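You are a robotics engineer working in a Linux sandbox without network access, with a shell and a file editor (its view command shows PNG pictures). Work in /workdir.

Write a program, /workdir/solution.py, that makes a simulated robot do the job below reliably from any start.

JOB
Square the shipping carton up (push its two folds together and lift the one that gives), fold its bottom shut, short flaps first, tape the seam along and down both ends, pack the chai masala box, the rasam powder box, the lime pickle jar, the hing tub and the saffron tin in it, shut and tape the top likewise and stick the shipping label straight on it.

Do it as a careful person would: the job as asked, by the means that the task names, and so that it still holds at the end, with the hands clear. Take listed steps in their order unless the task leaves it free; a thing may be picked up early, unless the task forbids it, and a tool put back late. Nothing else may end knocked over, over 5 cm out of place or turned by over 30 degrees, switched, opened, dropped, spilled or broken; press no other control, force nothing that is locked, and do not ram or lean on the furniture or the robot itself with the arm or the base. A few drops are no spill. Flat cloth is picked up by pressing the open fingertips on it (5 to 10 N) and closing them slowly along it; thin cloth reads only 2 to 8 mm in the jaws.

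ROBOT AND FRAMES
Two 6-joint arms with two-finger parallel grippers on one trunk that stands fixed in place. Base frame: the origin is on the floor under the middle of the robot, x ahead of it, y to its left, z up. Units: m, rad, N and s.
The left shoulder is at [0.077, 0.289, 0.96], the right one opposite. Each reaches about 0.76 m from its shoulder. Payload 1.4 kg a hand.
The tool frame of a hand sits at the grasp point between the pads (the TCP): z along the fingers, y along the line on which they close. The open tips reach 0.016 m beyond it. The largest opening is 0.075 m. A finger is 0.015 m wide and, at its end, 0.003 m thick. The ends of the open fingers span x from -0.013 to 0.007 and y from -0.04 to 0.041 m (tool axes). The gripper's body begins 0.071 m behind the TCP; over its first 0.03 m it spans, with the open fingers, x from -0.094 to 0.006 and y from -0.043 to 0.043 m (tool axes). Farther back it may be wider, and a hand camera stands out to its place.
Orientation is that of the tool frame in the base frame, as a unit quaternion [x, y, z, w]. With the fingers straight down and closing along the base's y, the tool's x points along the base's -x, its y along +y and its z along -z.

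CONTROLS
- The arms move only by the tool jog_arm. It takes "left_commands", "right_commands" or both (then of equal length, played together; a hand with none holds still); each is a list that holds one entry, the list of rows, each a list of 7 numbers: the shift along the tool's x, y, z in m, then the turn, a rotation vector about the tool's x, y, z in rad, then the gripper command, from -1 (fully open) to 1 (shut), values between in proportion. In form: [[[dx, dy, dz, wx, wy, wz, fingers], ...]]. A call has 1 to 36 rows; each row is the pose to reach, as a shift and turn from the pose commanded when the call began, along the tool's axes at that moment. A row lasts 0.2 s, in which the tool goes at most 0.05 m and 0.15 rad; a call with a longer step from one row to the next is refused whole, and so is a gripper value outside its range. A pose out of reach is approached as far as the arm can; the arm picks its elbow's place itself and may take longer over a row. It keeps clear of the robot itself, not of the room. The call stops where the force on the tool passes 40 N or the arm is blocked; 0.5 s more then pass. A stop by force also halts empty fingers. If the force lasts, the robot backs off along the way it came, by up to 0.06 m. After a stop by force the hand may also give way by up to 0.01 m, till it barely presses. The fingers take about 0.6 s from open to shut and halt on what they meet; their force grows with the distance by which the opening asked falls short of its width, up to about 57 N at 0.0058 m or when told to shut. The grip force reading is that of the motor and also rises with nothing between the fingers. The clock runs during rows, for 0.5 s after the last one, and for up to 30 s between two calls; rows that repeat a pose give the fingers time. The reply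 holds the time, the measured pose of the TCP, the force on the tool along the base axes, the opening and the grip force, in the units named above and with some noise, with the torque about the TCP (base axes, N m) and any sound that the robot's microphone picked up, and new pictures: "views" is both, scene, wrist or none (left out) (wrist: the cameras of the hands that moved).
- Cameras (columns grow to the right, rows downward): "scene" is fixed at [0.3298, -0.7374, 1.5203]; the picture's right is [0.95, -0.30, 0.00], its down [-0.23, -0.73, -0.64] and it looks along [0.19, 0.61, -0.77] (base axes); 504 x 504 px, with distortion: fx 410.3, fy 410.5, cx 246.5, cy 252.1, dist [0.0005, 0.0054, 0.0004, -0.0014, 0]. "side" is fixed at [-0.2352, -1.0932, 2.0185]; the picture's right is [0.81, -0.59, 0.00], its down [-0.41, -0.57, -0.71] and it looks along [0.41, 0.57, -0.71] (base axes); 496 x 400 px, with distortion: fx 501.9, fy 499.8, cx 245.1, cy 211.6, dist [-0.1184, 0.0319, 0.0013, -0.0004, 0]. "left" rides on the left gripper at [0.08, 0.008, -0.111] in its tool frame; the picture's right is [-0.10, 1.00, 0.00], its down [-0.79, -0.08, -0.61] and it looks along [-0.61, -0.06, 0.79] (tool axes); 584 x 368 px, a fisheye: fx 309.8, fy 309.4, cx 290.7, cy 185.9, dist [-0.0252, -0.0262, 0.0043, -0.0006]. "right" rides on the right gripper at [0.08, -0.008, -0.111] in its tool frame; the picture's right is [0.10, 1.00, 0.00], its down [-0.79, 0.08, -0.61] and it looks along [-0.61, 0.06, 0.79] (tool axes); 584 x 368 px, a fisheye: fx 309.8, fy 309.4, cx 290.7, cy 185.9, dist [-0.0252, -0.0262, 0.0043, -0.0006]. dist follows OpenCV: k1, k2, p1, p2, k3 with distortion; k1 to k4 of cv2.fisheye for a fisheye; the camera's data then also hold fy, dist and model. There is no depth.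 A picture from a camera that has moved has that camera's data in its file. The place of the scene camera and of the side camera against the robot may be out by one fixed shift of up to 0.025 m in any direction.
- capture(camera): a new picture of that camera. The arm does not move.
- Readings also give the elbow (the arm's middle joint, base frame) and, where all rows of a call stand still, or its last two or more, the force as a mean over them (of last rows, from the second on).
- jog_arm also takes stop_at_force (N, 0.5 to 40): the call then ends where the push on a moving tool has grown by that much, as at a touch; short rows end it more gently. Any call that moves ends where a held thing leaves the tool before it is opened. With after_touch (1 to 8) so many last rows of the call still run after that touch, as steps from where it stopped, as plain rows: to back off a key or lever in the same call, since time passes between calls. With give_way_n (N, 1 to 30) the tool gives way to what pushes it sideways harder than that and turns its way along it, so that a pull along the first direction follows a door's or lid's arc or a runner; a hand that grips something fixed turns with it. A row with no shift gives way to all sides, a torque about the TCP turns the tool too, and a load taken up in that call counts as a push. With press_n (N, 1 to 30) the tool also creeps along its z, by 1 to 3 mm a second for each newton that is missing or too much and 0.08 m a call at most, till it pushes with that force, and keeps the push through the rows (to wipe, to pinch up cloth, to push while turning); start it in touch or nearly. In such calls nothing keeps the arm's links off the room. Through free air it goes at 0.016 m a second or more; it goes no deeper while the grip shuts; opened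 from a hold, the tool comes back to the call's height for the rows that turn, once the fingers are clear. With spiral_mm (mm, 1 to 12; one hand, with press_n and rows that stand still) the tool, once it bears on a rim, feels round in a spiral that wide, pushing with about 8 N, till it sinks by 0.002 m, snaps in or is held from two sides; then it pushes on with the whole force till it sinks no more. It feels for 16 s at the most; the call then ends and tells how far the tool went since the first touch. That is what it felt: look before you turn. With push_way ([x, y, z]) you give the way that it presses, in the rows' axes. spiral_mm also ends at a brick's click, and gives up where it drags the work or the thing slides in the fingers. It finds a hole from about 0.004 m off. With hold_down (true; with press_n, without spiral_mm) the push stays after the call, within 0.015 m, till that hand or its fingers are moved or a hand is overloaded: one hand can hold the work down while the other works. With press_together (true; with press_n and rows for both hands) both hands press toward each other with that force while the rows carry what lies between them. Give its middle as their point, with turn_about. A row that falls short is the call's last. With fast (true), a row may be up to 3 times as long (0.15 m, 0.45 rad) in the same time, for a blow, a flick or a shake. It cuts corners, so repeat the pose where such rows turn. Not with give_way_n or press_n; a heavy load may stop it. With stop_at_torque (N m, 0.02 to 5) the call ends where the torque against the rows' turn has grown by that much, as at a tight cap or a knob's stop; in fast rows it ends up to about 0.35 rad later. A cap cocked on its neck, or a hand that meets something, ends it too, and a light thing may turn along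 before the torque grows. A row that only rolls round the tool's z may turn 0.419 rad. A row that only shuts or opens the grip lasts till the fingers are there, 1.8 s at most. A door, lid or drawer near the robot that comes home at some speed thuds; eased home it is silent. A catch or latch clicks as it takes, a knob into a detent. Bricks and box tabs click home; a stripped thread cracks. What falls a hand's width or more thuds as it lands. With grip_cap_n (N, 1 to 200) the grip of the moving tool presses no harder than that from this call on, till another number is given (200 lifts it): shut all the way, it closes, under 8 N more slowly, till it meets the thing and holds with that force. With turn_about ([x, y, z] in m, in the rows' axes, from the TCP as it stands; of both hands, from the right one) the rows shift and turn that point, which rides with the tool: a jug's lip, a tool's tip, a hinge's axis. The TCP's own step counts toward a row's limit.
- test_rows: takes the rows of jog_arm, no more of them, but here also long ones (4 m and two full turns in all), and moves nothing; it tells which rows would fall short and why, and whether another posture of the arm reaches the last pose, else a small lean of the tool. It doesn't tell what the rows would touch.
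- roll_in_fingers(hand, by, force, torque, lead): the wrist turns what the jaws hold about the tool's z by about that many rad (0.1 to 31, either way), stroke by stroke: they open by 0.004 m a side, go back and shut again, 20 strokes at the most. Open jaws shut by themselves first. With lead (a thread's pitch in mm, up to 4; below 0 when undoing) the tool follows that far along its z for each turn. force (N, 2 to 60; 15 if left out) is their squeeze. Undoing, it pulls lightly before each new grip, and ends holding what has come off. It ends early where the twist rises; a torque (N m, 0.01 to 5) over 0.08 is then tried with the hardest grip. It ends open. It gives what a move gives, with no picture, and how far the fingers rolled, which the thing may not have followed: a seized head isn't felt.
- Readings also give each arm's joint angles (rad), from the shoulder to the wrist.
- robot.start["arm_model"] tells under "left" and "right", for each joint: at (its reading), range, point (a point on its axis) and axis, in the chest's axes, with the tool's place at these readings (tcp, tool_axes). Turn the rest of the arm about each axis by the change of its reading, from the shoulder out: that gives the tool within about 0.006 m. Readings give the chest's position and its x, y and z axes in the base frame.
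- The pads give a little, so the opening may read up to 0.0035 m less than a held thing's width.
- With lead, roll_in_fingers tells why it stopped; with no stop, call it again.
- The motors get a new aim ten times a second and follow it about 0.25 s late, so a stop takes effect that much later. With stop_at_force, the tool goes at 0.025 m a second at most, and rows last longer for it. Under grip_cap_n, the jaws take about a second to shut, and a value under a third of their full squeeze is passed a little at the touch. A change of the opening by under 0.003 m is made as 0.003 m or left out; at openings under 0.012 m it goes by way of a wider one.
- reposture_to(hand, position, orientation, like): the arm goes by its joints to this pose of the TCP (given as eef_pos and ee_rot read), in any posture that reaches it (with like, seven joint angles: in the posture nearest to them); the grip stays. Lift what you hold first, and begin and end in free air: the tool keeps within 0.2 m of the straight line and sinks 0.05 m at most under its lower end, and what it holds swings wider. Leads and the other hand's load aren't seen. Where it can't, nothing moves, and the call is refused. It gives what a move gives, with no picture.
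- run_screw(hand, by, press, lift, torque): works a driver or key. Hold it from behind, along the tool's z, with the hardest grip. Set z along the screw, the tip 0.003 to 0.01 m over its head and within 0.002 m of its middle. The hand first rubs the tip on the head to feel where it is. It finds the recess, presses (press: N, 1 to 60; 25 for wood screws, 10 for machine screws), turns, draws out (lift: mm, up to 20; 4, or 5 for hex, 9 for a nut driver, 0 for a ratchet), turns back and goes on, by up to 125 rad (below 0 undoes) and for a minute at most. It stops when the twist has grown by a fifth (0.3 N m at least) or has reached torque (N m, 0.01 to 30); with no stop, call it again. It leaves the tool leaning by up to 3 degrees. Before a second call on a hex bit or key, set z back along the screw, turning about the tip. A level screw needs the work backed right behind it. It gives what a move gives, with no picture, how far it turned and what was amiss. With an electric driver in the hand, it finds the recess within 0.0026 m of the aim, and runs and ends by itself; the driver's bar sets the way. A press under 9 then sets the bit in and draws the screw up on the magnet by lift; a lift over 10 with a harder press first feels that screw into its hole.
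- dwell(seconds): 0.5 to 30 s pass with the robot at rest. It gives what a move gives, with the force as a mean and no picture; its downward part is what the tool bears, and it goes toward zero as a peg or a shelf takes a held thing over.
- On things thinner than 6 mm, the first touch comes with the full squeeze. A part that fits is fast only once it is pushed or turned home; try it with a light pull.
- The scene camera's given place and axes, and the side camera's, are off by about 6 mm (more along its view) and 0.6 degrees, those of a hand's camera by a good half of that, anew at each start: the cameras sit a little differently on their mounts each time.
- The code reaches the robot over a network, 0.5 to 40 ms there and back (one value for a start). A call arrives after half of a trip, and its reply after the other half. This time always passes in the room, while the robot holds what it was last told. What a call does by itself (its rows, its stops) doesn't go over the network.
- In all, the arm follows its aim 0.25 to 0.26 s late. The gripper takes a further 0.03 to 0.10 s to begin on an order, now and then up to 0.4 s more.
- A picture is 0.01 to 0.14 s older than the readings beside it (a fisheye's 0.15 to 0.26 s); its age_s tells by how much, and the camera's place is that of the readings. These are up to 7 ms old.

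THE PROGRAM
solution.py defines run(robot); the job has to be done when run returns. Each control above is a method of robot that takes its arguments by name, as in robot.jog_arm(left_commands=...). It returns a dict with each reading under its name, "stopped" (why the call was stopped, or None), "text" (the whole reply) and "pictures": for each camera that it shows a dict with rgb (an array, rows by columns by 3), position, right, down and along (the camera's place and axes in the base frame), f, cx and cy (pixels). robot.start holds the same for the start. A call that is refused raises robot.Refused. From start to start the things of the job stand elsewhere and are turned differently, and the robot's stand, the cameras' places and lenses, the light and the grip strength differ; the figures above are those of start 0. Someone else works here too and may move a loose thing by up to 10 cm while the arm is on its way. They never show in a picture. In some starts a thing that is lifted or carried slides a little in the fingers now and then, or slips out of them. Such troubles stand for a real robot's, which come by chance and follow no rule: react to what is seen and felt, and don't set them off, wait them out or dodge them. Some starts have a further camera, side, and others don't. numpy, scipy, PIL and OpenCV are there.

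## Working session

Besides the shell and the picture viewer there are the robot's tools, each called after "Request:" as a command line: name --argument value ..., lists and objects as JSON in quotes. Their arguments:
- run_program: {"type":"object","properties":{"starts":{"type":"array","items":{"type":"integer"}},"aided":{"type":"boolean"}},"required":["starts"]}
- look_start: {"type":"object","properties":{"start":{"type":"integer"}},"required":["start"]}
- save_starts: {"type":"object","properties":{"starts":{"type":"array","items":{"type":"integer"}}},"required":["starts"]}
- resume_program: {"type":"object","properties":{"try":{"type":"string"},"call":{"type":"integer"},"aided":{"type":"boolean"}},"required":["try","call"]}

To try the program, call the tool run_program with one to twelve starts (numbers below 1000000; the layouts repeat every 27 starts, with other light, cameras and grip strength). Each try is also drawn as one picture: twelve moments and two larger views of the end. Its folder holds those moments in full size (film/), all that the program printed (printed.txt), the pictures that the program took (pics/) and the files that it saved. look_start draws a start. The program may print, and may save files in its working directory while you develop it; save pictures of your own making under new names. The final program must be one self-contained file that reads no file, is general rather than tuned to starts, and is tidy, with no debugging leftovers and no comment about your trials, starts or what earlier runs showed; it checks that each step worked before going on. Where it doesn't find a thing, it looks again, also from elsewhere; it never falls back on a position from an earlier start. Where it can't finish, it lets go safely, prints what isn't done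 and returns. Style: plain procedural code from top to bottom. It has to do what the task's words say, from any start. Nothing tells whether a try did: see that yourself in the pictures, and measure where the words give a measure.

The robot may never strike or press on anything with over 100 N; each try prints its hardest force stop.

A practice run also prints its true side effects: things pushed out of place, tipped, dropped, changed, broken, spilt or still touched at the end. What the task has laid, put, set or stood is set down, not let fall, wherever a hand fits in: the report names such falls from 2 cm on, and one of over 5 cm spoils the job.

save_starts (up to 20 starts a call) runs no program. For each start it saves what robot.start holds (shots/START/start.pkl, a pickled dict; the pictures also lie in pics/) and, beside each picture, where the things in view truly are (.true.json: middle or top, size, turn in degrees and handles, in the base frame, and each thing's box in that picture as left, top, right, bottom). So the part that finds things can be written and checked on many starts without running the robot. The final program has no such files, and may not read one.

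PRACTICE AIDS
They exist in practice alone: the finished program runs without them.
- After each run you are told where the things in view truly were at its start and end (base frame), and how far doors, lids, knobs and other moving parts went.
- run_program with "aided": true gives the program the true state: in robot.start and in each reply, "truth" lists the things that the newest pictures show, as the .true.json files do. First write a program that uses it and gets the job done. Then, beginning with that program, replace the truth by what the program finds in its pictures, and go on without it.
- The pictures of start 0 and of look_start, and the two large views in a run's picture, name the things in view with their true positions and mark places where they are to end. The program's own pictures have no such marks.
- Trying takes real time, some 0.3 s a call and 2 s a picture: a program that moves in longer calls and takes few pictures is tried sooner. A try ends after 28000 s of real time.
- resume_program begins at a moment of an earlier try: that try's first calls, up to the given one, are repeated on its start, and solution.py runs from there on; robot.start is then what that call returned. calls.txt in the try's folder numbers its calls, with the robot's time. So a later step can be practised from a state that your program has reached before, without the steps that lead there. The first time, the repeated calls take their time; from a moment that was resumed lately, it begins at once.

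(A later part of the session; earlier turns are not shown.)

```bash
cd /workdir; cat dev/space.py dev/vision.py
```

```text
from motion import *

TABLE = 0.74
# Balls (x, y, z, radius in the tool's frame) that make up a finger, and the rest of the hand.
FINGER = np.array([(.003, .001, .012, .004), (-.009, .001, .012, .004), (.002, .003, -.008, .005), (-.018, .003, -.008, .005),
                   (0, .007, -.032, .008), (-.017, .007, -.032, .008), (-.034, .007, -.032, .008),
                   (-.004, .011, -.058, .011), (-.028, .011, -.058, .011), (-.052, .011, -.058, .011), (-.08, .011, -.07, .012)])
PALM = np.array([(x, y, -.09, .02) for x in (-.014, -.044, -.074) for y in (-.026, 0, .026)] +
                [(-.044, 0, -.125, .034), (-.044, 0, -.166, .04), (.02, 0, -.14, .01), (.052, 0, -.128, .01), (.085, 0, -.116, .019)])


def balls(h, q, width=None):
    """Centres and radii of balls that cover an arm and what it holds; the first 22 are the fingers."""
    width = 0.0375 * (1 - G.grip[h]) if width is None else width
    p, R, J, at = fk(h, q, True)
    finger = FINGER + V(0, width / 2, 0, 0)
    hand = np.vstack([finger, finger * V(1, -1, 1, 1), PALM, G.held[h]])
    up = J[3:, 4] * (1 if h == 'left' else -1)
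    arm = [(*(at[4] + up * .05), .035), (*at[3], .042), (*at[2], .052)]
    arm += [(*(at[2] + (at[3] - at[2]) * t), .042) for t in (.2, .4, .6, .8)]
    arm = np.array(arm)
    P = np.vstack([p + hand[:, :3] @ R.T, arm[:, :3]])
    return root(h) + (P - root(h)) @ turned(G.arm[h][13:16]).T + G.arm[h][10:13], np.r_[hand[:, 3], arm[:, 3]]


def whole(h, q, width=None):
    """The same with the upper arm and the arm's foot, as the other arm meets it."""
    P, r = balls(h, q, width)
    at = fk(h, q, True)[3]
    more = [at[1] + (at[2] - at[1]) * t for t in (0, .25, .5, .75)] + [root(h) - Z * .05]
    return np.vstack([P, more]), np.r_[r, [.055] * 5]


def block(centre, yaw, size):
    return np.asarray(centre, float), rot(Z, yaw), np.asarray(size, float) / 2


def gaps(P, r, blocks):
    """Each ball's distance from the nearest block."""
    best = np.full(len(P), 1.0)
    for c, A, half in blocks:
        d = np.abs((P - c) @ A) - half
        best = np.minimum(best, np.linalg.norm(np.maximum(d, 0), axis=1) + np.minimum(d.max(1), 0))
    return best - r


def other(h):
    return HANDS[1 - HANDS.index(h)]


def room(h, q, skip=(), width=None, mate=None, first=0):
    """An arm's distance from the things that are known, and from the other arm's balls."""
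    P, r = (a[first:] for a in balls(h, q, width))
    gap = gaps(P, r, [b for name, b in G.blocks.items() if name not in skip]).min()
    if mate is not None:
        gap = min(gap, (np.linalg.norm(P[:, None] - mate[0], axis=2) - r[:, None] - mate[1]).min())
    return gap


def rate(h, poses, skip=(), width=None, mate=None, first=0):
    """The least joint margin and the least room over some poses of a hand."""
    solved = [solve(h, *e[:2]) for e in poses]
    margin = min(m for q, m in solved)
    return margin, min(room(h, q, skip, width, mate, first) for q, m in solved) if margin > 0 else -1.0


def strides(way, pace):
    out = []
    for a, b in zip(way, way[1:]):
        n = 1 + int(np.abs(b - a).max() / pace)
        out += [a + (b - a) * i / n for i in range(1, n + 1)]
    return out


def route(h, goal, width, mate):
    """Joint way points to a goal that keep clear of everything; the roomiest that was found."""
    start = G.q[h]
    ends = [(q, room(h, q, (), width, mate)) for q in (start, goal)]

    def lack(way, worst):
        most = 0.0
        steps = strides(way, 0.07)
        for q in steps[1::3] + steps[::3] + steps[2::3]:
            need = min(0.03, *(gap - 0.003 + 0.04 * np.abs(q - e).max() for e, gap in ends))
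            most = max(most, need - room(h, q, (), width, mate))
            if most >= worst:
                break
        return most

    best = (lack([start, goal], 9), [start, goal])
    rng = np.random.default_rng(0)
    for i in range(250):
        if best[0] <= 0:
            break
        spread, vias = 0.03 + i * 0.001, []
        for t in ((0.5,), (0.0, 1.0), (0.2, 0.8))[i % 3]:
            p, R = place_of(h, start + (goal - start) * t)
            d = rng.normal(0, spread, 3) * V(0.6, 0.6, 0.7)
            p = p + V(d[0], d[1], abs(d[2]) + spread / 2) - R[:, 2] * spread * rng.random()
            vias += [q for q, m in (solve(h, p, between((p, R), (p, lean(heading(h, p), 45)), k)[1]) for k in (0, 0.15, 0.3, 0.6)) if m > 0.3][:1]
        way = [start, *vias, goal]
        best = min(best, (lack(way, best[0]), way), key=lambda e: e[0])
    if best[0] > 0:
        print('   !! route', h, round(best[0], 3), [round(e[1], 3) for e in ends])
    return best[1]


def travel(goals, grip=None, pace=0.11, hold=1, **kw):
    """Takes the hands by their joints to {hand: (p, R)}, round what is in the way."""
    end = {h: solve(h, *g[:2])[0] for h, g in goals.items()}
    grips = {h: G.grip[h] if grip is None else grip for h in end}
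    width = {h: 0.0375 * (1 - min(grips[h], G.grip[h])) for h in end}
    if len(end) == 2:
        ways = {h: strides(route(h, end[h], width[h], None), pace) for h in end}
        n = max(map(len, ways.values()))
        ways = {h: [w[min(i, len(w) - 1)] for i in range(n + hold)] for h, w in ways.items()}
        apart = [room('left', a, G.blocks, width['left'], whole('right', b, width['right'])) for a, b in zip(ways['left'], ways['right'])]
        if min(apart) > min(0.04, apart[0] - 0.005, apart[-1] - 0.005):
            return drive({h: [(q, grips[h]) for q in ways[h]] for h in end}, **kw)
    for h in sorted(end, key=lambda h: -room(h, end[h], G.blocks, width[h], whole(other(h), G.q[other(h)]))):
        way = strides(route(h, end[h], width[h], whole(other(h), G.q[other(h)])), pace)
        drive({h: [(q, grips[h]) for q in way + way[-1:] * hold]}, **kw)
    return G.r
from space import *
from scipy.ndimage import map_coordinates
from scipy.optimize import least_squares

LONG, WIDE, FLAP, CARD = 0.24, 0.17, 0.085, 0.004


def learn_cast(cam):
    """The camera's colour cast, taken from the grey table top."""
    P = np.array([[x, y, TABLE] for x in np.arange(0.34, 0.8, 0.01) for y in np.arange(-0.7, 0.36, 0.01)])
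    px = project(cam, P)
    im = cv2.GaussianBlur(cam['rgb'].astype(np.float32), (0, 0), 1.5)
    px = px[in_view(cam, px, 5)].astype(int)
    c = np.log(im[px[:, 1], px[:, 0]] + 4)
    d = np.stack([c[:, 0] - c[:, 1], c[:, 2] - c[:, 1]], 1)[(c[:, 1] > math.log(80)) & (c[:, 1] < math.log(195))]
    d = d[(d[:, 0] - d[:, 1] < 0.33) & (np.abs(d) < 0.25).all(1)]
    m = np.median(d, 0)
    m = np.median(d[np.abs(d - m).max(1) < 0.05], 0)
    G.cast[cam['name']] = np.exp(-V(m[0], 0, m[1])).astype(np.float32)


def in_view(cam, px, border):
    H, W = cam['rgb'].shape[:2]
    return (px[..., 0] > border) & (px[..., 0] < W - 1 - border) & (px[..., 1] > border) & (px[..., 1] < H - 1 - border)


def brown(cam):
    """Adds white-balanced colour maps to a view; returns red minus blue, which is about zero on the table."""
    if 'brown' not in cam:
        im = cv2.GaussianBlur(cam['rgb'].astype(np.float32), (0, 0), 0.7) * G.cast[cam['name']]
        lg = np.log(im + 4)
        cam.update(im=im, brown=im[..., 0] - im[..., 2], rb=lg[..., 0] - lg[..., 2], rg=lg[..., 0] - lg[..., 1])
    return cam['brown']


def is_card(rb, rg):
    return (rb > 0.32) & (rb < 0.9) & (rg > 0.09) & (rg < 0.36) & (rg < 0.62 * rb)


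def sample(img, px):
    return map_coordinates(img, [px[..., 1], px[..., 0]], order=1, mode='nearest')


def flat_edges(m=(0.136, 0.132, 0.003, 0.003)):
    """Outline of the flat carton's upper face: points, edge directions, outward directions (x to the top, y to the left fold)."""
    lo, sh, g1, g2 = m
    def z(y):
        return 0.0139 - max(0.0, y - 0.035) * 0.035
    segs = []
    for s in (-1, 1):
        segs += [((s * lo, -0.205 + g1), (s * lo, 0.035 - g1), s * X), ((s * sh, 0.035 + g2), (s * sh, 0.205 - g2), s * X),
                 ((s * 0.053, -0.205 + g1), (s * lo, -0.205 + g1), -Y), ((s * 0.05, 0.205 - g2), (s * sh, 0.205 - g2), Y)]
    segs += [((-0.049, -0.205), (0.049, -0.205), -Y), ((-0.045, 0.205), (0.045, 0.205), Y)]
    P, D, N = [], [], []
    for (a, b, n), k in zip(segs, [14, 10, 6, 6] * 2 + [6, 6]):
        a, b = V(*a, z(a[1])), V(*b, z(b[1]))
        for t in (np.arange(k) + 0.5) / k:
            P.append(a + (b - a) * t)
            D.append(unit(b - a))
            N.append(n)
    return np.array(P), np.array(D), np.array(N)


def find_edges(cam, P, D, N, reach):
    """Searches across each projected edge for the step from card to something else."""
    f = brown(cam)
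    px = project(cam, P)
    t = project(cam, P + D * 0.002) - px
    n = np.stack([t[:, 1], -t[:, 0]], 1) / (np.linalg.norm(t, axis=1, keepdims=True) + 1e-9)
    n *= np.sign(((project(cam, P + N * 0.002) - px) * n).sum(1) + 1e-12)[:, None]
    s = np.arange(-reach - 4, reach + 4.01, 0.5)
    Q = px[:, None] + n[:, None] * s[None, :, None]
    v = sample(f, Q)
    g = v[:, :-4] - v[:, 4:]
    k = np.arange(8, len(s) - 8)
    inner, outer = Q[:, k - 6], Q[:, k + 8]
    rb, rg = sample(cam['rb'], inner), sample(cam['rg'], inner)
    card = is_card(rb, rg)
    score = g[:, k - 2] * card * (1 - 0.4 * np.abs(s[k]) / (reach + 1))
    best = score.argmax(1)
    i, j = np.arange(len(P)), k[best] - 2
    a, b, c = g[i, j - 1], g[i, j], g[i, j + 1]
    off = s[k[best]] + 0.25 * np.clip((a - c) / np.minimum(a - 2 * b + c, -1e-6), -2, 2)
    hit = px + n * off[:, None]
    inside = sample(f, hit - n * 3)
    far = sample(cam['im'][..., 1], hit + n * 7)
    ok = (score[i, best] > 0.2 * inside) & (inside > 18) & (far > 0.42 * sample(cam['im'][..., 1], hit - n * 3))
    ok &= in_view(cam, hit, 4) & (((P - cam['p']) @ cam['R'][:, 2]) > 0.02)
    return ok, hit, n


def ground(x0, x1, y0, y1, z, cell):
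    xs, ys = np.arange(x0, x1, cell), np.arange(y0, y1, cell)
    return np.stack([*np.meshgrid(xs, ys, indexing='ij'), np.full((len(xs), len(ys)), z)], -1)


def find_flat(cams):
    """Place (x, y, turn) of the flat carton from whole pictures, or None."""
    P = ground(0.1, 0.95, -0.7, 0.3, TABLE + 0.012, 0.005)
    vote = np.zeros(P.shape[:2], np.float32)
    for cam in cams:
        brown(cam)
        px = project(cam, P)
        rb, rg, g = sample(cam['rb'], px), sample(cam['rg'], px), sample(cam['im'][..., 1], px)
        vote += in_view(cam, px, 2) * (g > 60) * (is_card(rb, rg) * 1.0 - (np.abs(rb) < 0.15) * (g < 200))
    k = np.arange(-56, 57) * 0.005
    a, b = np.meshgrid(k, k, indexing='ij')
    best = (0, None)
    for t in np.radians(np.arange(-90, 90, 2)):
        u, v = np.abs(a * math.cos(t) + b * math.sin(t)), np.abs(b * math.cos(t) - a * math.sin(t))
        inner, outer = (u < 0.134) & (v < 0.204), (u < 0.164) & (v < 0.234)
        score = cv2.filter2D(vote, -1, (inner * 2.0 - outer).astype(np.float32) / outer.sum(), borderType=cv2.BORDER_CONSTANT)
        i = np.unravel_index(score.argmax(), score.shape)
        if score[i] > best[0]:
            best = (score[i], V(*P[i][:2], t))
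    return best[1] if best[0] > 0.35 * len(cams) else None


def slot_side(cam, flat):
    """Positive if the dark slots between the flaps lie on the side where the model has them."""
    def dark(y):
        P = np.array([[[s * u, y + d, 0.012] for d in np.arange(-0.014, 0.0141, 0.001)] for s in (-1, 1) for u in np.linspace(0.062, 0.122, 7)])
        px = project(cam, V(*flat[:2], TABLE) + P @ rot(Z, flat[2]).T)
        g, ok = sample(cam['im'][..., 1], px), is_card(sample(cam['rb'], px), sample(cam['rg'], px)) & in_view(cam, px, 2)
        return ((1 - g.min(1) / np.median(g, 1)) * (ok[:, 0] & ok[:, -1])).sum()
    return dark(0.035) - dark(-0.035)


def nudged(cam, x):
    return dict(cam, p=cam['p'] + x[:3], R=turned(x[3:6]) @ cam['R'])


def sight_flat(cam, flat, reaches=(36, 28, 18, 10, 5, 3)):
    """The camera's place in the flat carton's frame, with the root of its information matrix, or None."""
    brown(cam)
    P, D, N = flat_edges()
    A = rot(Z, flat[2])
    cam, x = dict(cam, p=A.T @ (cam['p'] - V(*flat[:2], TABLE)), R=A.T @ cam['R']), np.zeros(6)
    for reach in reaches:
        ok, hit, n = find_edges(nudged(cam, x), P, D, N, reach)
        if ok.sum() < 25:
            return None
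        fit = least_squares(lambda x: np.r_[((project(nudged(cam, x), P[ok]) - hit[ok]) * n[ok]).sum(1), x * reach / V(.2, .2, .2, 1, 1, 1)],
                            x, loss='cauchy', f_scale=max(0.4, reach / 8), max_nfev=12)
        x = fit.x
    good = np.abs(fit.fun[:-6]) < 1.0
    if good.sum() < 40 or good.mean() < 0.75:
        return None
    cam = nudged(cam, x)
    keep = np.nonzero(ok)[0][good]
    J = np.stack([((project(nudged(cam, e * 1e-5), P[keep]) - project(cam, P[keep])) * n[keep]).sum(1) / 1e-5 for e in np.eye(6)], 1)
    cov = np.linalg.inv(J.T @ J + np.eye(6)) * 1.5 ** 2 + np.diag(V(.0008, .0008, .0008, .002, .002, .002) ** 2)
    return cam['p'], cam['R'], np.linalg.cholesky(np.linalg.inv(cov)).T


def finger_tip(cams):
    """Picture place of the shut fingertips; only the gripper is dark in all of a hand's pictures."""
    g = np.percentile([c['rgb'][110:200, 250:335].astype(np.float32).mean(2) for c in cams], 70, axis=0)
    g = cv2.resize(g, None, fx=4, fy=4, interpolation=cv2.INTER_LINEAR)
    body = g < (np.median(g[300:, 140:200]) + np.median(g[:60])) / 2
    n, lab = cv2.connectedComponents(body.astype(np.uint8))
    body = lab == np.bincount(lab[-1][lab[-1] > 0]).argmax()
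    top = int(np.argmax(body.sum(1) >= 16))
    return V(250 + (np.nonzero(body[top + 6:top + 18])[1].mean() + 0.5) / 4 - 0.5, 110 + top / 4 - 0.5)


def adjust(shots, tips, flat):
    """Fits both arms' unknowns and the carton's place to the hand cameras' sightings of the flat carton."""
    def misfit(x):
        A, c = rot(Z, x[46]), V(x[44], x[45], TABLE)
        out = []
        for i, h in enumerate(HANDS):
            arm = x[22 * i:22 * i + 22]
            sag_of = np.r_[0, arm[6:10], 0]
            for s in shots:
                if s['name'] == h and s['seen']:
                    p, R = eye(h, *place_of(h, s['q'] + arm[:6] + sag_of * s['weight'] - BACKLASH * s['way'], arm), arm)
                    out.append(s['seen'][2] @ np.r_[A.T @ (p - c) - s['seen'][0], cv2.Rodrigues(A.T @ R @ s['seen'][1].T)[0].ravel()])
            p, R = eye(h, np.zeros(3), np.eye(3), arm)
            out.append((project(dict(tips[h][0], p=p, R=R), V(0.0055, 0, 0.016)) - tips[h][1]) / 1.0)
            out.append((arm - ARM_MEAN) / ARM_SPREAD)
            out.append((place_of(h, usual[h] + arm[:6] + sag_of * load[h], arm)[0] - fk(h, usual[h])[0]) / 0.005)
        return np.concatenate(out)
    usual = {h: ik(h, root(h) * V(1, 0.5, 0) + V(0.36, 0, 0.85), lean(0, 15))[0] for h in HANDS}
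    load = {h: weight(h, usual[h]) for h in HANDS}
    for s in shots:
        s['weight'] = weight(s['name'], s['q'])
    fit = least_squares(misfit, np.r_[G.arm['left'], G.arm['right'], flat], loss='soft_l1', f_scale=2.0, x_scale=np.r_[ARM_SPREAD, ARM_SPREAD, .01, .01, .02], max_nfev=10)
    G.arm = {'left': fit.x[:22], 'right': fit.x[22:44]}
    for s in shots:
        s['p'], s['R'] = eye(s['name'], *place_of(s['name'], s['q'] + unseen(s['name'], s['q'], s['way'], G.arm[s['name']])))
    return fit.x[44:], math.sqrt((fit.fun ** 2).mean())
```

```bash
cd /workdir; cat dev/calib.py dev/dbg.py dev/gunlib.py dev/tipping.py dev/taping.py dev/packing.py tools/t.py tools/m.py tools/s1.py
```

```text
from vision import *

# Poses (place, heading, tilt, roll) from which the hands look at the flat carton to calibrate the arms.
SURVEY = {'left': [(0.55, 0.1, 0.91, -20, 20, 30), (0.28, 0.12, 0.92, -30, 0, 90), (0.33, 0.17, 0.91, -110, 50, -10),
                   (0.55, 0.08, 0.99, -60, 70, 80), (0.42, 0.1, 0.94, -20, 70, 70), (0.47, 0.08, 0.92, -10, 60, 60),
                   (0.29, 0.03, 1.0, -90, 60, -70), (0.39, 0.16, 0.94, -100, 50, -110), (0.41, 0.08, 0.94, -110, 10, -120)],
          'right': [(0.33, -0.19, 0.91, -120, 10, -90), (0.46, -0.19, 1.06, 30, 50, 110), (0.31, -0.54, 0.91, 100, 10, 110),
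                    (0.5, -0.44, 0.91, 60, 50, 10), (0.33, -0.35, 0.91, 70, 50, 10), (0.29, -0.4, 0.98, 40, 0, -40),
                    (0.58, -0.31, 1.07, -20, 30, -110), (0.41, -0.39, 0.91, 10, 60, -60), (0.39, -0.39, 0.92, -30, 40, -70)]}


def locate_flat():
    """The flat carton as the fixed camera sees it now, or None."""
    cam = snap('scene')
    flat = find_flat([cam])
    if flat is not None and slot_side(cam, flat) < 0:
        flat[2] += math.pi
    return flat


def place_fixed(name, flat):
    """Corrects a fixed camera's place by its view of the flat carton."""
    cam = snap(name)
    seen = sight_flat(cam, flat)
    if seen:
        A, c = rot(Z, flat[2]), V(*flat[:2], TABLE)
        gap = np.r_[seen[0] - A.T @ (cam['p'] - c), rotvec(seen[1] @ cam['R'].T @ A)]
        W = seen[2].T @ seen[2]
        x = np.linalg.solve(W + np.diag(V(.015, .015, .015, .008, .008, .008) ** -2), W @ gap)
        G.fixed[name] = (cam['p'] + A @ x[:3], turned(A @ x[3:]) @ cam['R'])


def calibrate():
    """Calibrates arms and cameras on the flat carton; returns the carton's place."""
    for name in G.r['pictures']:
        learn_cast(view(name))
    G.watchers = [name for name in G.r['pictures'] if name not in HANDS]
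    flat = locate_flat()
    shots = []
    for i in range(len(SURVEY['left'])):
        swing({h: (V(*SURVEY[h][i][:3]), lean(*SURVEY[h][i][3:])) for h in HANDS}, grip=1.0, hold=2, views='wrist')
        shots += [view(h) for h in HANDS]
    for s in shots:
        s['seen'] = sight_flat(s, flat)
    own = {h: [s for s in shots if s['name'] == h] for h in HANDS}
    flat, rms = adjust(shots, {h: (own[h][0], finger_tip(own[h])) for h in HANDS}, flat)
    print('calibrated', flat, rms, [sum(s['seen'] is not None for s in own[h]) for h in HANDS])
    for h in HANDS:
        resync(h)
    swing({'left': (V(0.3, 0.2, 1.0), lean(-20, 25)), 'right': (V(0.28, -0.42, 1.0), lean(-20, 20))})
    for name in G.watchers:
        place_fixed(name, flat)
    return flat
from calib import *
import pickle, os, glob
def report(h, tag=''):
    p, R = pose(h); a=aim(h)
    print(f'[{G.n} {G.r.get("t",0):.0f}s]', tag, h[0], 'p', p.round(3), 'err', ((p - a[0]) * 1000).round(0), 'rot', np.degrees(rotvec(R @ a[1].T)).round(1),
          'F', G.r[h + '_force'], 'w', G.r[h + '_width'], G.r[h + '_grasp_force'])
def things():
    t=G.r.get('truth') or []
    if isinstance(t,dict): t=t.get('things',t)
    return {x['name']:x for x in t}
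def angles(tag='',names=('shipping carton',)):
    T=things()
    print(f'[{G.n} {G.r.get("t",0):.0f}s]',tag, ' '.join(f"{n[16:].replace(' flap','').replace('bottom','B').replace('top','T')}={t['now']:.0f}" for n,t in sorted(T.items()) if 'now' in t),
          *[f"{n[-6:]}:{t.get('centre')} yaw {t.get('yaw')} tilt {t.get('tilt')}" for n,t in T.items() if n in names])
def ckpt(name):
    d={k:v for k,v in G.__dict__.items() if k not in('robot',)}
    pickle.dump(d,open(f'ck_{name}.pkl','wb')); print('== ckpt',name,'call',G.n)
def restore(robot,run,name):
    d=pickle.load(open(glob.glob(f'/workdir/runs/{run}/ck_{name}.pkl')[0],'rb'))
    G.push={h:np.zeros(3) for h in HANDS}; G.point={h:Z*.016 for h in HANDS}; G.held={h:np.zeros((0,4)) for h in HANDS}; G.blocks={}; G.__dict__.update(d); G.robot=robot
    if int(run[:3])<36: G.bias={h:np.zeros(6) for h in HANDS}
    G.blocks['stand']=block((0,0,.68),0,(.32,.9,.41)); G.blocks['mast']=block((-.02,0,1.2),0,(.1,.1,.7))
    if robot and 'left_eef_pos' not in G.r: dwell(0.5)
def peek(h, target, campos, up=12, zmin=0.775):
    """tool pose with the camera at campos and the target a little above the picture's middle"""
    best=None
    for r in range(0,360,10):
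        d=unit(np.asarray(target)-campos); C=frame(d,Y if abs(d[1])<.9 else X)@rot(Z,deg(r))@rot(X,-deg(up))
        R=C@G.mount[h][1].T; p=campos-R@G.mount[h][0]
        q,m=solve(h,p,R)
        low=min((p+R@V(*c))[2]-rr for c,rr in (((0,0,.016),.005),((-.044,0,-.095),.05),((.083,0,-.118),.022),((-.044,0,-.166),.045)))
        s=min(m,0.3)-0.05*np.abs(q-G.q[h]).max()
        if low>zmin and m>.03 and (best is None or s>best[0]): best=(s,p,R)
    if best is None: print('no peek',campos)
    return best and best[1:]
def world5():
    B=G.blocks
    B['table']=block((.6,-.2,.70),0,(.66,1.25,.08)); B['wall']=block((.5,.48,1),0,(2,.1,2)); B['stand']=block((0,0,.83),0,(.26,.9,.1))
    B['poster']=block((.8,-.3,.9),0,(.2,.42,.32)); B['feeder']=block((.62,.14,.778),0,(.14,.12,.076)); B['gun']=block((.487,-.526,.769),deg(10),(.307,.125,.058))
    for n,c,s in (('chai',(.479,.19),(.06,.06,.075)),('rasam',(.322,.137),(.06,.04,.075)),('jar',(.588,.282),(.052,.052,.07)),('hing',(.658,.027),(.04,.04,.062)),('saf',(.469,.352),(.046,.046,.036))):
        B[n]=block((*c,TABLE+s[2]/2),0,s)
from dbg import *
ROLLER=V(.1415,-.0505,0)
def grasp(gx,t,flip):
    R=rot(Y,-deg(t))@DOWN
    if flip: R=R@rot(Z,math.pi)
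    return V(gx,-.019,-.003),R
def gun(p,s,psi):
    a=deg(psi); gx=-math.cos(a)*s-math.sin(a)*Z; gy=-math.sin(a)*s+math.cos(a)*Z
    R=np.column_stack([gx,gy,np.cross(gx,gy)]); return p-R@ROLLER,R
def on(o,g,d=0*Z): return o[0]+o[1]@g[0]+d, o[1]@g[1]
def gunrep(tag):
    t=things().get('red tape gun'); print('   gun',tag,t and {k:t[k] for k in t if k not in('name','box')})
    for n,t in things().items():
        if 'tape' in n and n!='red tape gun': print('   ',t)
def gunerr(tag=''):
    t=things().get('red tape gun')
    if not t: print('   no gun',tag); return
    p,R=pose('right'); Rg=R@G.g[1].T; o=p-Rg@G.g[0]
    d=V(*t['centre'])-V(*t['handles'][0][:3]) if t.get('handles') else None
    print('   gun',tag,'true-model (gun axes) mm',(Rg.T@(V(*t['centre'])-o)*1000).round(0),'tilt',t['tilt'],round(math.degrees(math.acos(Rg[2,2])),1),'yaw',t['yaw'],round(math.degrees(math.atan2(Rg[1,0],Rg[0,0])),1),'pitch',round(math.degrees(math.asin(-Rg[2,0]))),'handle',d is not None and (Rg.T@d*1000).round(0))
def gunfix():
    """dev: corrects the grip model by the truth (gun nose down)"""
    t=things().get('red tape gun'); p,R=pose('right'); Rg=R@G.g[1].T
    d=deg(t['tilt'])-math.acos(Rg[2,2]); Rg=Rg@rot(Y,d); o=V(*t['centre'])
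    G.g=(Rg.T@(p-o),Rg.T@R)
from gunlib import *
SIDE={'left':1.0,'right':-1.0}
CLAMP={'left':(55,30,0),'right':(45,15,180)}
def clamp_pose(h,c,A,th,gap=0.0,F=0.0,g=0.0):
    B=A@rot(Y,deg(th)); s=SIDE[h]; a,dl,roll=CLAMP[h]
    return (*tip(c+A@V(0,s*(.124+gap),0), B@rot(Y,deg(dl-90))@lean(-90*s,a,roll)),g,-s*F*A@Y)
def tip_over(c,psi,far,low,o,goal,gpsi,F=12,t0=15,t1=80,g=0.0):
    A=rot(Z,psi)
    at=lambda c,A,th,gap=0.0,up=0,F=0: {h:clamp_pose(h,c+Z*up+A@rot(Y,deg(th))@o,A,t0+(t1-t0)*th/90,gap,F,g) for h in HANDS}
    def run(S,**kw): go({h:[s[h] for s in S] for h in HANDS},**kw)
    S=[]
    for th in (0,15,30,45,60,75,90):
        k=th/90; B=rot(Z,psi+(gpsi-psi)*k)
        p=c+(V(*goal,0)-c)*k; p[2]=TABLE+far*math.sin(deg(th))+low*math.cos(deg(th))+.006
        S.append(at(p,B,th,F=F))
    for h in HANDS: print(h,[np.round(rate(h,[s[h]],[n for n in G.blocks if n[:4] in('wall','flap','cart')]),3).tolist() for s in [at(c,A,0,.03)]+S])
    travel(at(c,A,0,.03),grip=g); settle(*HANDS)
    run([at(c,A,0,0),at(c,A,0,F=F/2),at(c,A,0,F=F),at(c,A,0,F=F)],step=.008,views='scene'); angles('clamped')
    for h in HANDS: report(h)
    for i in (0,2,4): run(S[i+1:i+3],step=.012,turn=.07,views='scene'); angles(str(i*15+30))
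    for h in HANDS: report(h)
    p[2]-=.012
    run([at(p,B,90,F=F)]*2,step=.006,views='scene'); angles('down')
    run([at(p,B,90,F=F/2),at(p,B,90),at(p,B,90,.03),at(p,B,90,.04,.03)],step=.015,views='scene'); angles('free')
def flap_way(pivot,psi,back,high,goal,gpsi,tau0,tau1,tau2,yaw,roll):
    """pivot: middle of the far lower edge; the upper flap's hinge lies back and high from it."""
    def at(p,ps,th,tau,bend=None,dz=0,off=0,g=1.0):
        A=rot(Z,ps); H=p+A@rot(Y,deg(th))@V(-back,0,high)+Z*dz
        B=A@rot(Y,deg(90-tau)); R=B@rot(Z,deg(yaw))@lean(0,90,roll)
        F=A@rot(Y,deg(90-tau if bend is None else bend))
        return tip(H-F@X*.085+(B@V(.028,0,off) if g>.65 or off else B@X*.014+F@X*.014),R,g)
    a=at(pivot,psi,0,tau0,0,0,.012,-1.0)
    reach=[(a[0]-rot(Z,psi)@X*.06,a[1],-1.0),a]
    pinch=[at(pivot,psi,0,tau0,(90-tau0)*.6,0,.01,.2),at(pivot,psi,0,tau0,None,0,0,.7),at(pivot,psi,0,tau0)]
    drag=[at(pivot+(goal-pivot)*k,psi+(gpsi-psi)*k,th,tau0+(tau1-tau0)*k,None,-.004*k) for k,th in ((.1,4),(.3,12),(.5,21),(.75,32),(1,42))]
    over=[at(goal,gpsi,th,tau1+(tau2-tau1)*(th-42)/48,th+2,-.008,0,g) for th,g in ((48,.6),(55,.4),(62,.2),(70,0),(80,-.2),(88,-.4))]
    return reach,pinch,drag,over
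def raise_by_flap(h,*a):
    reach,pinch,drag,over=flap_way(*a)
    print('margins',[round(rate(h,w,G.blocks.keys()-{'table'})[0],2) for w in (reach,pinch,drag,over)])
    travel({h:reach[0]},grip=-1.0); go({h:reach[1:]},step=.02)
    go({h:pinch+pinch[-1:]*2},step=.008,views='scene'); report(h,'pinch'); angles('pinch')
    go({h:drag},step=.015,views='scene'); report(h); angles('42')
    go({h:over[:3]},step=.012,views='scene'); report(h); angles('62')
    go({h:over[3:]},step=.012,views='scene'); report(h); angles('88')
    go({h:[(aim(h)[0]+Z*.025-X*.01,aim(h)[1],-.8),(aim(h)[0]+Z*.05-X*.03,aim(h)[1],-.8)]},step=.015,views='scene'); angles('free')
from folding import *
class Seam:
    def __init__(s,c,psi): s.c,s.psi,s.A=c,psi,rot(Z,psi)
    def roller(s,u,z,pitch,along=0.0,down=0.0,v=0.0):
        return (*on(gun(s.c+s.A@V(v,u,z),s.A@Y,pitch),G.g),1.0,s.A@V(0,along,-down))
    def stop(s,gap=0.0,F=0.0,up=0.0):
        return (*tip(s.c+s.A@V(0,.124+gap,-.04+up),s.A@lean(-90,62)),-1.0,-s.A@Y*F)
    def vee(s,gap=0.0,k=0.0):
        R=s.A@lean(-90,45,-90); return s.c+s.A@V(0,.122,0)+R[:,2]*(.004-gap),R,-.07,s.A@V(0,-8,-6)*k
    def hook(s,gap=0.0,k=0.0):
        R=s.A@lean(-108,46,-90); return s.c+s.A@V(.045,-.122,gap)+R@V(.003,-.008,.01),R,1.0,s.A@V(0,5,-7.5)*k
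    def pad(s,gap=0.0,N=0.0,H=0.0):
        R=s.A@lean(-145,42,-90); return s.c+s.A@V(.05,.0,.002+gap)-R@V(0,-.0375,.016),R,-1.0,s.A@V(0,H,-N)
    def where(s):
        p,R=pose('right'); return s.A.T@(p+R@G.point['right']-s.c)
def roll(S,L,tag,step=.008,**kw):
    go({'right':L},step=step,turn=.08,**kw); print(f'[{G.n}]',tag,(S.where()*1000).round(0),G.r['right_force']); return 'rip' in G.r['text']
def tack(S):
    at=S.roller
    go({'right':[at(-.16,.05,85),at(-.10,.04,85)]},step=.02); settle('right')
    roll(S,[at(-.10,.014,85),at(-.10,.014,85,0,5),at(-.10,.014,85,0,10),at(-.10,.014,85,0,10),at(-.01,.014,100,2,10)],'tack',views='scene')
    roll(S,[at(-.01,.014,135,0,7),at(-.01,.018,150,0,7),at(-.01,.018,150,0,7)],'cut')
    roll(S,[at(-.01,.02,150),at(-.02,.05,140),at(-.1,.06,100),at(-.17,.04,85)],'off',.02,views='scene')
def turn_box(S,goal,gpsi):
    set_tube(S.c,S.psi,0,left=90,right=90,far=90,near=90)
    travel({'left':S.stop(.03),'right':S.roller(-.165,-.055,85)},pace=.08); fingers('left',-1)
    go({'left':[S.stop(),S.stop(0,2)],'right':[S.roller(-.134,-.055,85),S.roller(-.134,-.055,85,2)]},step=.008)
    L=[Seam(S.c+(V(*goal,S.c[2])-S.c)*k,S.psi+(gpsi-S.psi)*k) for k in np.linspace(.2,1,5)]
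    do({'left':[s.stop(0,2) for s in L],'right':[s.roller(-.134,-.055,85,2) for s in L]},'turned',.012,turn=.07)
    c,psi,_=tube(); print(c,math.degrees(psi)); return Seam(c,psi)
def strip(S,W=9,N=12):
    at=S.roller; set_tube(S.c,S.psi,0,left=90,right=90,far=90,near=90)
    go({'left':[S.stop(.03),S.stop(.04,0,.05)],'right':[at(-.155,-.06,85)]*2},step=.015); 
    travel({'left':S.pad(.03)},grip=-1.0); settle('left','right'); G.point['left']=V(0,-.0375,.016)
    go({'left':[S.pad(.002),S.pad(0,N/2),S.pad(0,N),S.pad(0,N)]},step=.01); report('left'); pad=S.pad
    c,psi,_=tube(); S=Seam(c,psi); at=S.roller; S.pad=pad; print(c,psi)
    def both(R,L,tag,**kw):
        go({'right':R,'left':L},step=.008,turn=.08,**kw); print(f'[{G.n}]',tag,(S.where()*1000).round(0),G.r['right_force']); report('left')
    both([at(-.138,-.06,85),at(-.134,-.06,85,1)]+[at(-.134,-.06,85,W*k) for k in (.4,.7,1,1)],[S.pad(0,N)]*2+[S.pad(0,N,-W*k*.35) for k in (.4,.7,1,1)],'on wall',views='scene'); angles()
    roll(S,[at(-.134,-.018,82,W,-1)],'wall',views='scene'); angles()
    both([at(-.134,-.016,82,W/2),at(-.136,-.012,80),at(-.14,-.008,80)],[S.pad(0,N,-W*.17),S.pad(0,N)],'ease')
    roll(S,[at(-.138,.024,74),at(-.095,.024,74),at(-.095,.014,74,0,5),at(-.095,.014,74,0,10),at(-.07,.014,72,1,10),at(0,.014,65,1,10)],'corner',views='scene'); angles()
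    roll(S,[at(.05,.014,55,1,10),at(.10,.014,44,1,10)],'top',views='scene')
    roll(S,[at(.10,.014,42,0,4),at(.105,.024,42),at(.148,.02,40,v=-.008),at(.148,-.03,40,v=-.008)],'over',views='scene'); angles()
    both([at(.134,-.03,40,-W*k,v=-.008) for k in (.1,.4,.7,1,1)],[S.pad(0,N,W*k*.35) for k in (.1,.4,.7,1,1)],'on wall 2',views='scene'); angles()
    roll(S,[at(.134,-.065,40,-W,1,v=-.008)],'down',views='scene'); angles()
    both([at(.134,-.062,40,-W/2),at(.136,-.062,40),at(.145,-.062,40)],[S.pad(0,N,W*.17),S.pad(0,N)],'ease')
    roll(S,[at(.17,-.05,50),at(.17,.09,70)],'off',.015,views='scene')
    go({'left':[S.pad(0,N/2),S.pad(),S.pad(.04)]},step=.02); G.point['left']=Z*.016; travel({'left':(V(.42,.2,1.0),lean(-30,45))},grip=-1.0)
    roll(S,[at(0,.06,70),at(-.15,.03,70)],'back',.02,views='scene')
    return S
def gun_down(o):
    h='right'; g=G.g
    travel({h:on(o,g,Z*.05)},pace=.08); settle(h)
    go({h:[on(o,g,Z*.004)]},step=.01); unload(h); go({h:[on(o,g)]*2}); fingers(h,-.3)
    go({h:[on(o,g,Z*.06)]},views='scene'); gunrep('put'); G.blocks['gun']=block(o[0],math.atan2(o[1][1,0],o[1][0,0]),(.307,.125,.058))
from taping import *
# length, breadth, height, round
GOODS={'chai masala box':(.056,.034,.075,False),'rasam powder box':(.056,.034,.075,False),'lime pickle jar':(.052,.052,.07,True),
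       'hing tub':(.04,.04,.062,True),'saffron tin':(.046,.046,.036,True)}
def set_good(name,p,yaw,floor=TABLE):
    a,b,H,rnd=GOODS[name]; G.blocks[name]=block((p[0],p[1],floor+H/2),yaw,(a*(.92 if rnd else 1),b*(.92 if rnd else 1),H))
def hold_height(name): return GOODS[name][2]-.012
def good_balls(name,R,turn):
    a,b,H,rnd=GOODS[name]; r=min(b,H)/2; zg=hold_height(name)
    P=[V(x*math.cos(turn),x*math.sin(turn),z-zg) for x in {-(a-b)/2,(a-b)/2} for z in (r,H-r)]
    return np.array([(*(p@R),b/2) for p in P])
def grip_for(w): return max(-1.0,1-w/.0375)
def picks(name,p,yaw,tilts):
    a,b,H,rnd=GOODS[name]; out=[]
    for hd in (np.arange(-180,180,15) if rnd else math.degrees(yaw)+np.arange(4)*90):
        w=a if rnd or abs(math.cos(deg(hd)-yaw))<.5 else b
        for t in tilts:
            P=V(p[0],p[1],TABLE+hold_height(name)); R=lean(hd,t)
            up=unit(Z-R[:,2]*.5)
            m,r=rate('left',[(P,R),(P+up*.05,R)],(name,),min(.075,w+.02))
            if m>.1: out.append((min(m,.3)*.05+min(r,.02),hd,t,w,m,r))
    return sorted(out,reverse=True)
def pick(name,p,yaw,hd,t,w):
    h='left'; P=V(p[0],p[1],TABLE+hold_height(name)); R=lean(hd,t); up=unit(Z-R[:,2]*.5)
    travel({h:(P+up*.05,R)},grip=grip_for(w+.024)); settle(h)
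    go({h:[(P,R)]},step=.012); settle(h); fingers(h,1.0,grip_cap_n=25); report(h,'grip')
    G.blocks.pop(name); G.held[h]=good_balls(name,R,yaw); G.load[h]=(.1,np.zeros(3))
    go({h:[(P+Z*.03,R)]},step=.012); report(h,'lift')
def entry(name,c,psi,v,u,hd,t):
    A=rot(Z,psi); P=V(c[0],c[1],TABLE+.008+hold_height(name))+A@V(v,u,0); hd+=math.degrees(psi); mid=A@V(-v*.6,np.clip(u,-.07,.07)-u,0)
    top=P+mid+Z*.2; t2=next(k for k in range(t,80,3) if solve('left',top,lean(hd,k))[1]>.2 or k>75)
    t1=next(k for k in range(t,80,2) if solve('left',P+mid+Z*.11,lean(hd,k))[1]>.15 or k>75)
    return [(top,lean(hd,t2)),(P+mid+Z*.11,lean(hd,t1)),(P+mid*.7+Z*.05,lean(hd,t)),(P+Z*.012,lean(hd,t)),(P,lean(hd,t))]
def put(name,way,w):
    h='left'
    travel({h:way[0]}); settle(h); go({h:way[1:-1]},step=.015); settle(h); report(h,'low')
    go({h:[(way[-1][0]-Z*.002,way[-1][1])]*2},step=.006); report(h,'down'); unload(h)
    fingers(h,grip_for(w+.012)); go({h:[(way[-1][0]+Z*.025,way[-1][1])]+way[2::-1]},step=.02,views='scene')
import sys; sys.path.insert(0,'/workdir/dev')
from geo import *
import pickle,json,glob
def truth(s):
    T={}
    for f in glob.glob(f'/workdir/shots/{s}/pics/*.true.json'):
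        for t in json.load(open(f))['things']: T[t['name']]=t
    return T
def start(s): return pickle.load(open(f'/workdir/shots/{s}/start.pkl','rb'))
def loadcam(f):
    f=f.replace('.png','')
    d=json.load(open(f+'.json')); d['rgb']=cv2.imread(f+'.png')[...,::-1].copy(); return cam_of(d)
def big(cam,s=2): return cv2.resize(cam['rgb'][...,::-1],None,fx=s,fy=s,interpolation=cv2.INTER_CUBIC)
def line(im,cam,a,b,col=(0,255,0),s=2,n=12):
    P=np.linspace(a,b,n); px=(project(cam,P)+0.5)*s-0.5
    cv2.polylines(im,[np.round(px*8).astype(np.int32)],False,col,1,cv2.LINE_AA,3)
def poly(im,cam,P,col=(0,255,0),s=2):
    for i in range(len(P)): line(im,cam,P[i],P[(i+1)%len(P)],col,s)
def grid(ims,cols):
    h=max(i.shape[0] for i in ims); w=max(i.shape[1] for i in ims)
    M=np.zeros(((len(ims)+cols-1)//cols*h,cols*w,3),np.uint8)
    for k,i in enumerate(ims): M[k//cols*h:k//cols*h+i.shape[0],k%cols*w:k%cols*w+i.shape[1]]=i
    return M
def flat_truth(s):
    T=truth(s); b=T['shipping carton back wall']; l=T['shipping carton left wall']
    u=unit((V(*l['centre'])-V(*b['centre']))*V(1,1,0)); c=V(*b['centre'])+u*0.085
    return V(c[0],c[1],math.atan2(u[1],u[0])-math.pi/2)
#!/usr/bin/env python
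# m.py cols spec... ; spec = glob[:x0,y0,x1,y1][:scale]  (last run, or RUN)
import sys,glob,os,cv2,numpy as np
d=sorted(glob.glob('/workdir/runs/'+os.environ.get('RUN','')+'*'))[-1]
if os.path.exists('/workdir/v/a.png'): os.remove('/workdir/v/a.png')
ims=[]
for s in sys.argv[2:]:
    g,*o=s.split(':'); sc=1; box=None
    for e in o:
        if ',' in e: box=list(map(int,e.split(',')))
        else: sc=float(e)
    for f in sorted(glob.glob(g if g[0]=='/' else f'{d}/pics/{g}.png')):
        im=cv2.imread(f)
        if box: im=im[box[1]:box[3],box[0]:box[2]]
        im=cv2.resize(im,None,fx=sc,fy=sc,interpolation=cv2.INTER_CUBIC if sc>1 else cv2.INTER_AREA)
        cv2.putText(im,os.path.basename(f)[:-4],(2,12),0,.4,(0,255,255),1); ims.append(im)
n=int(sys.argv[1]); rows=[]
for i in range(0,len(ims),n):
    H=max(m.shape[0] for m in ims[i:i+n]); rows.append(np.hstack([np.pad(m,((0,H-m.shape[0]),(0,0),(0,0))) for m in ims[i:i+n]]))
W=max(r.shape[1] for r in rows); a=np.vstack([np.pad(r,((0,0),(0,W-r.shape[1]),(0,0))) for r in rows])
cv2.imwrite('/workdir/v/a.png',a); print(len(ims),a.shape)
import sys; sys.path.insert(0,'/workdir/tools')
from t import *
from vision import *
H=np.zeros((260,1080),np.float32); lev=[]
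for s in range(67):
    S=start(s); G.cast={}
    for name in ('scene','left','right'):
        cam=cam_of(S['pictures'][name]); cam['name']=name; learn_cast(cam); brown(cam)
        hsv=cv2.cvtColor(cam['im']/255,cv2.COLOR_RGB2HSV)
        g=np.hypot(cv2.Sobel(cam['im'].sum(2),-1,1,0),cv2.Sobel(cam['im'].sum(2),-1,0,1))
        px=project(cam,ground(.3,.8,-.7,.4,.78,.002)).reshape(-1,2); px=px[in_view(cam,px,2)].astype(int)
        e=hsv[px[:,1],px[:,0]]; ok=(g[px[:,1],px[:,0]]<150)&(e[:,2]>.18)
        t=e[(e[:,1]<.08)&(e[:,2]>.33)&(e[:,2]<.8),2]; lev.append(np.percentile(t,[10,50,90]))
        e=e[ok]; np.add.at(H,((255-e[:,1]*255).astype(int),(((e[:,0]+40)%360)*3).astype(int)%1080),1)
im=cv2.applyColorMap(np.clip(np.log1p(H)*40,0,255).astype(np.uint8),cv2.COLORMAP_INFERNO); im=cv2.resize(im[:,:840],None,fx=2,fy=2)
for h in range(-30,240,10): cv2.putText(im,str(h),((h+40)*6-8,12),0,.4,(0,255,0),1); im[14:,(h+40)*6]//=2
for k in range(1,10): cv2.putText(im,'.%d'%k,(0,int((255-k*25.5)*2)),0,.4,(0,255,0),1)
cv2.imwrite('/workdir/v/a.png',im); print(np.percentile(lev,[0,10,50,90,100],axis=0))
for f in sorted(glob.glob('/workdir/runs/07*/ck_*.pkl')):
    t=pickle.load(open(f,'rb'))['r'].get('truth'); t=t.get('things',t) if isinstance(t,dict) else t
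    for x in t or []:
        if 'leaflet' in x['name']: print(x)
```

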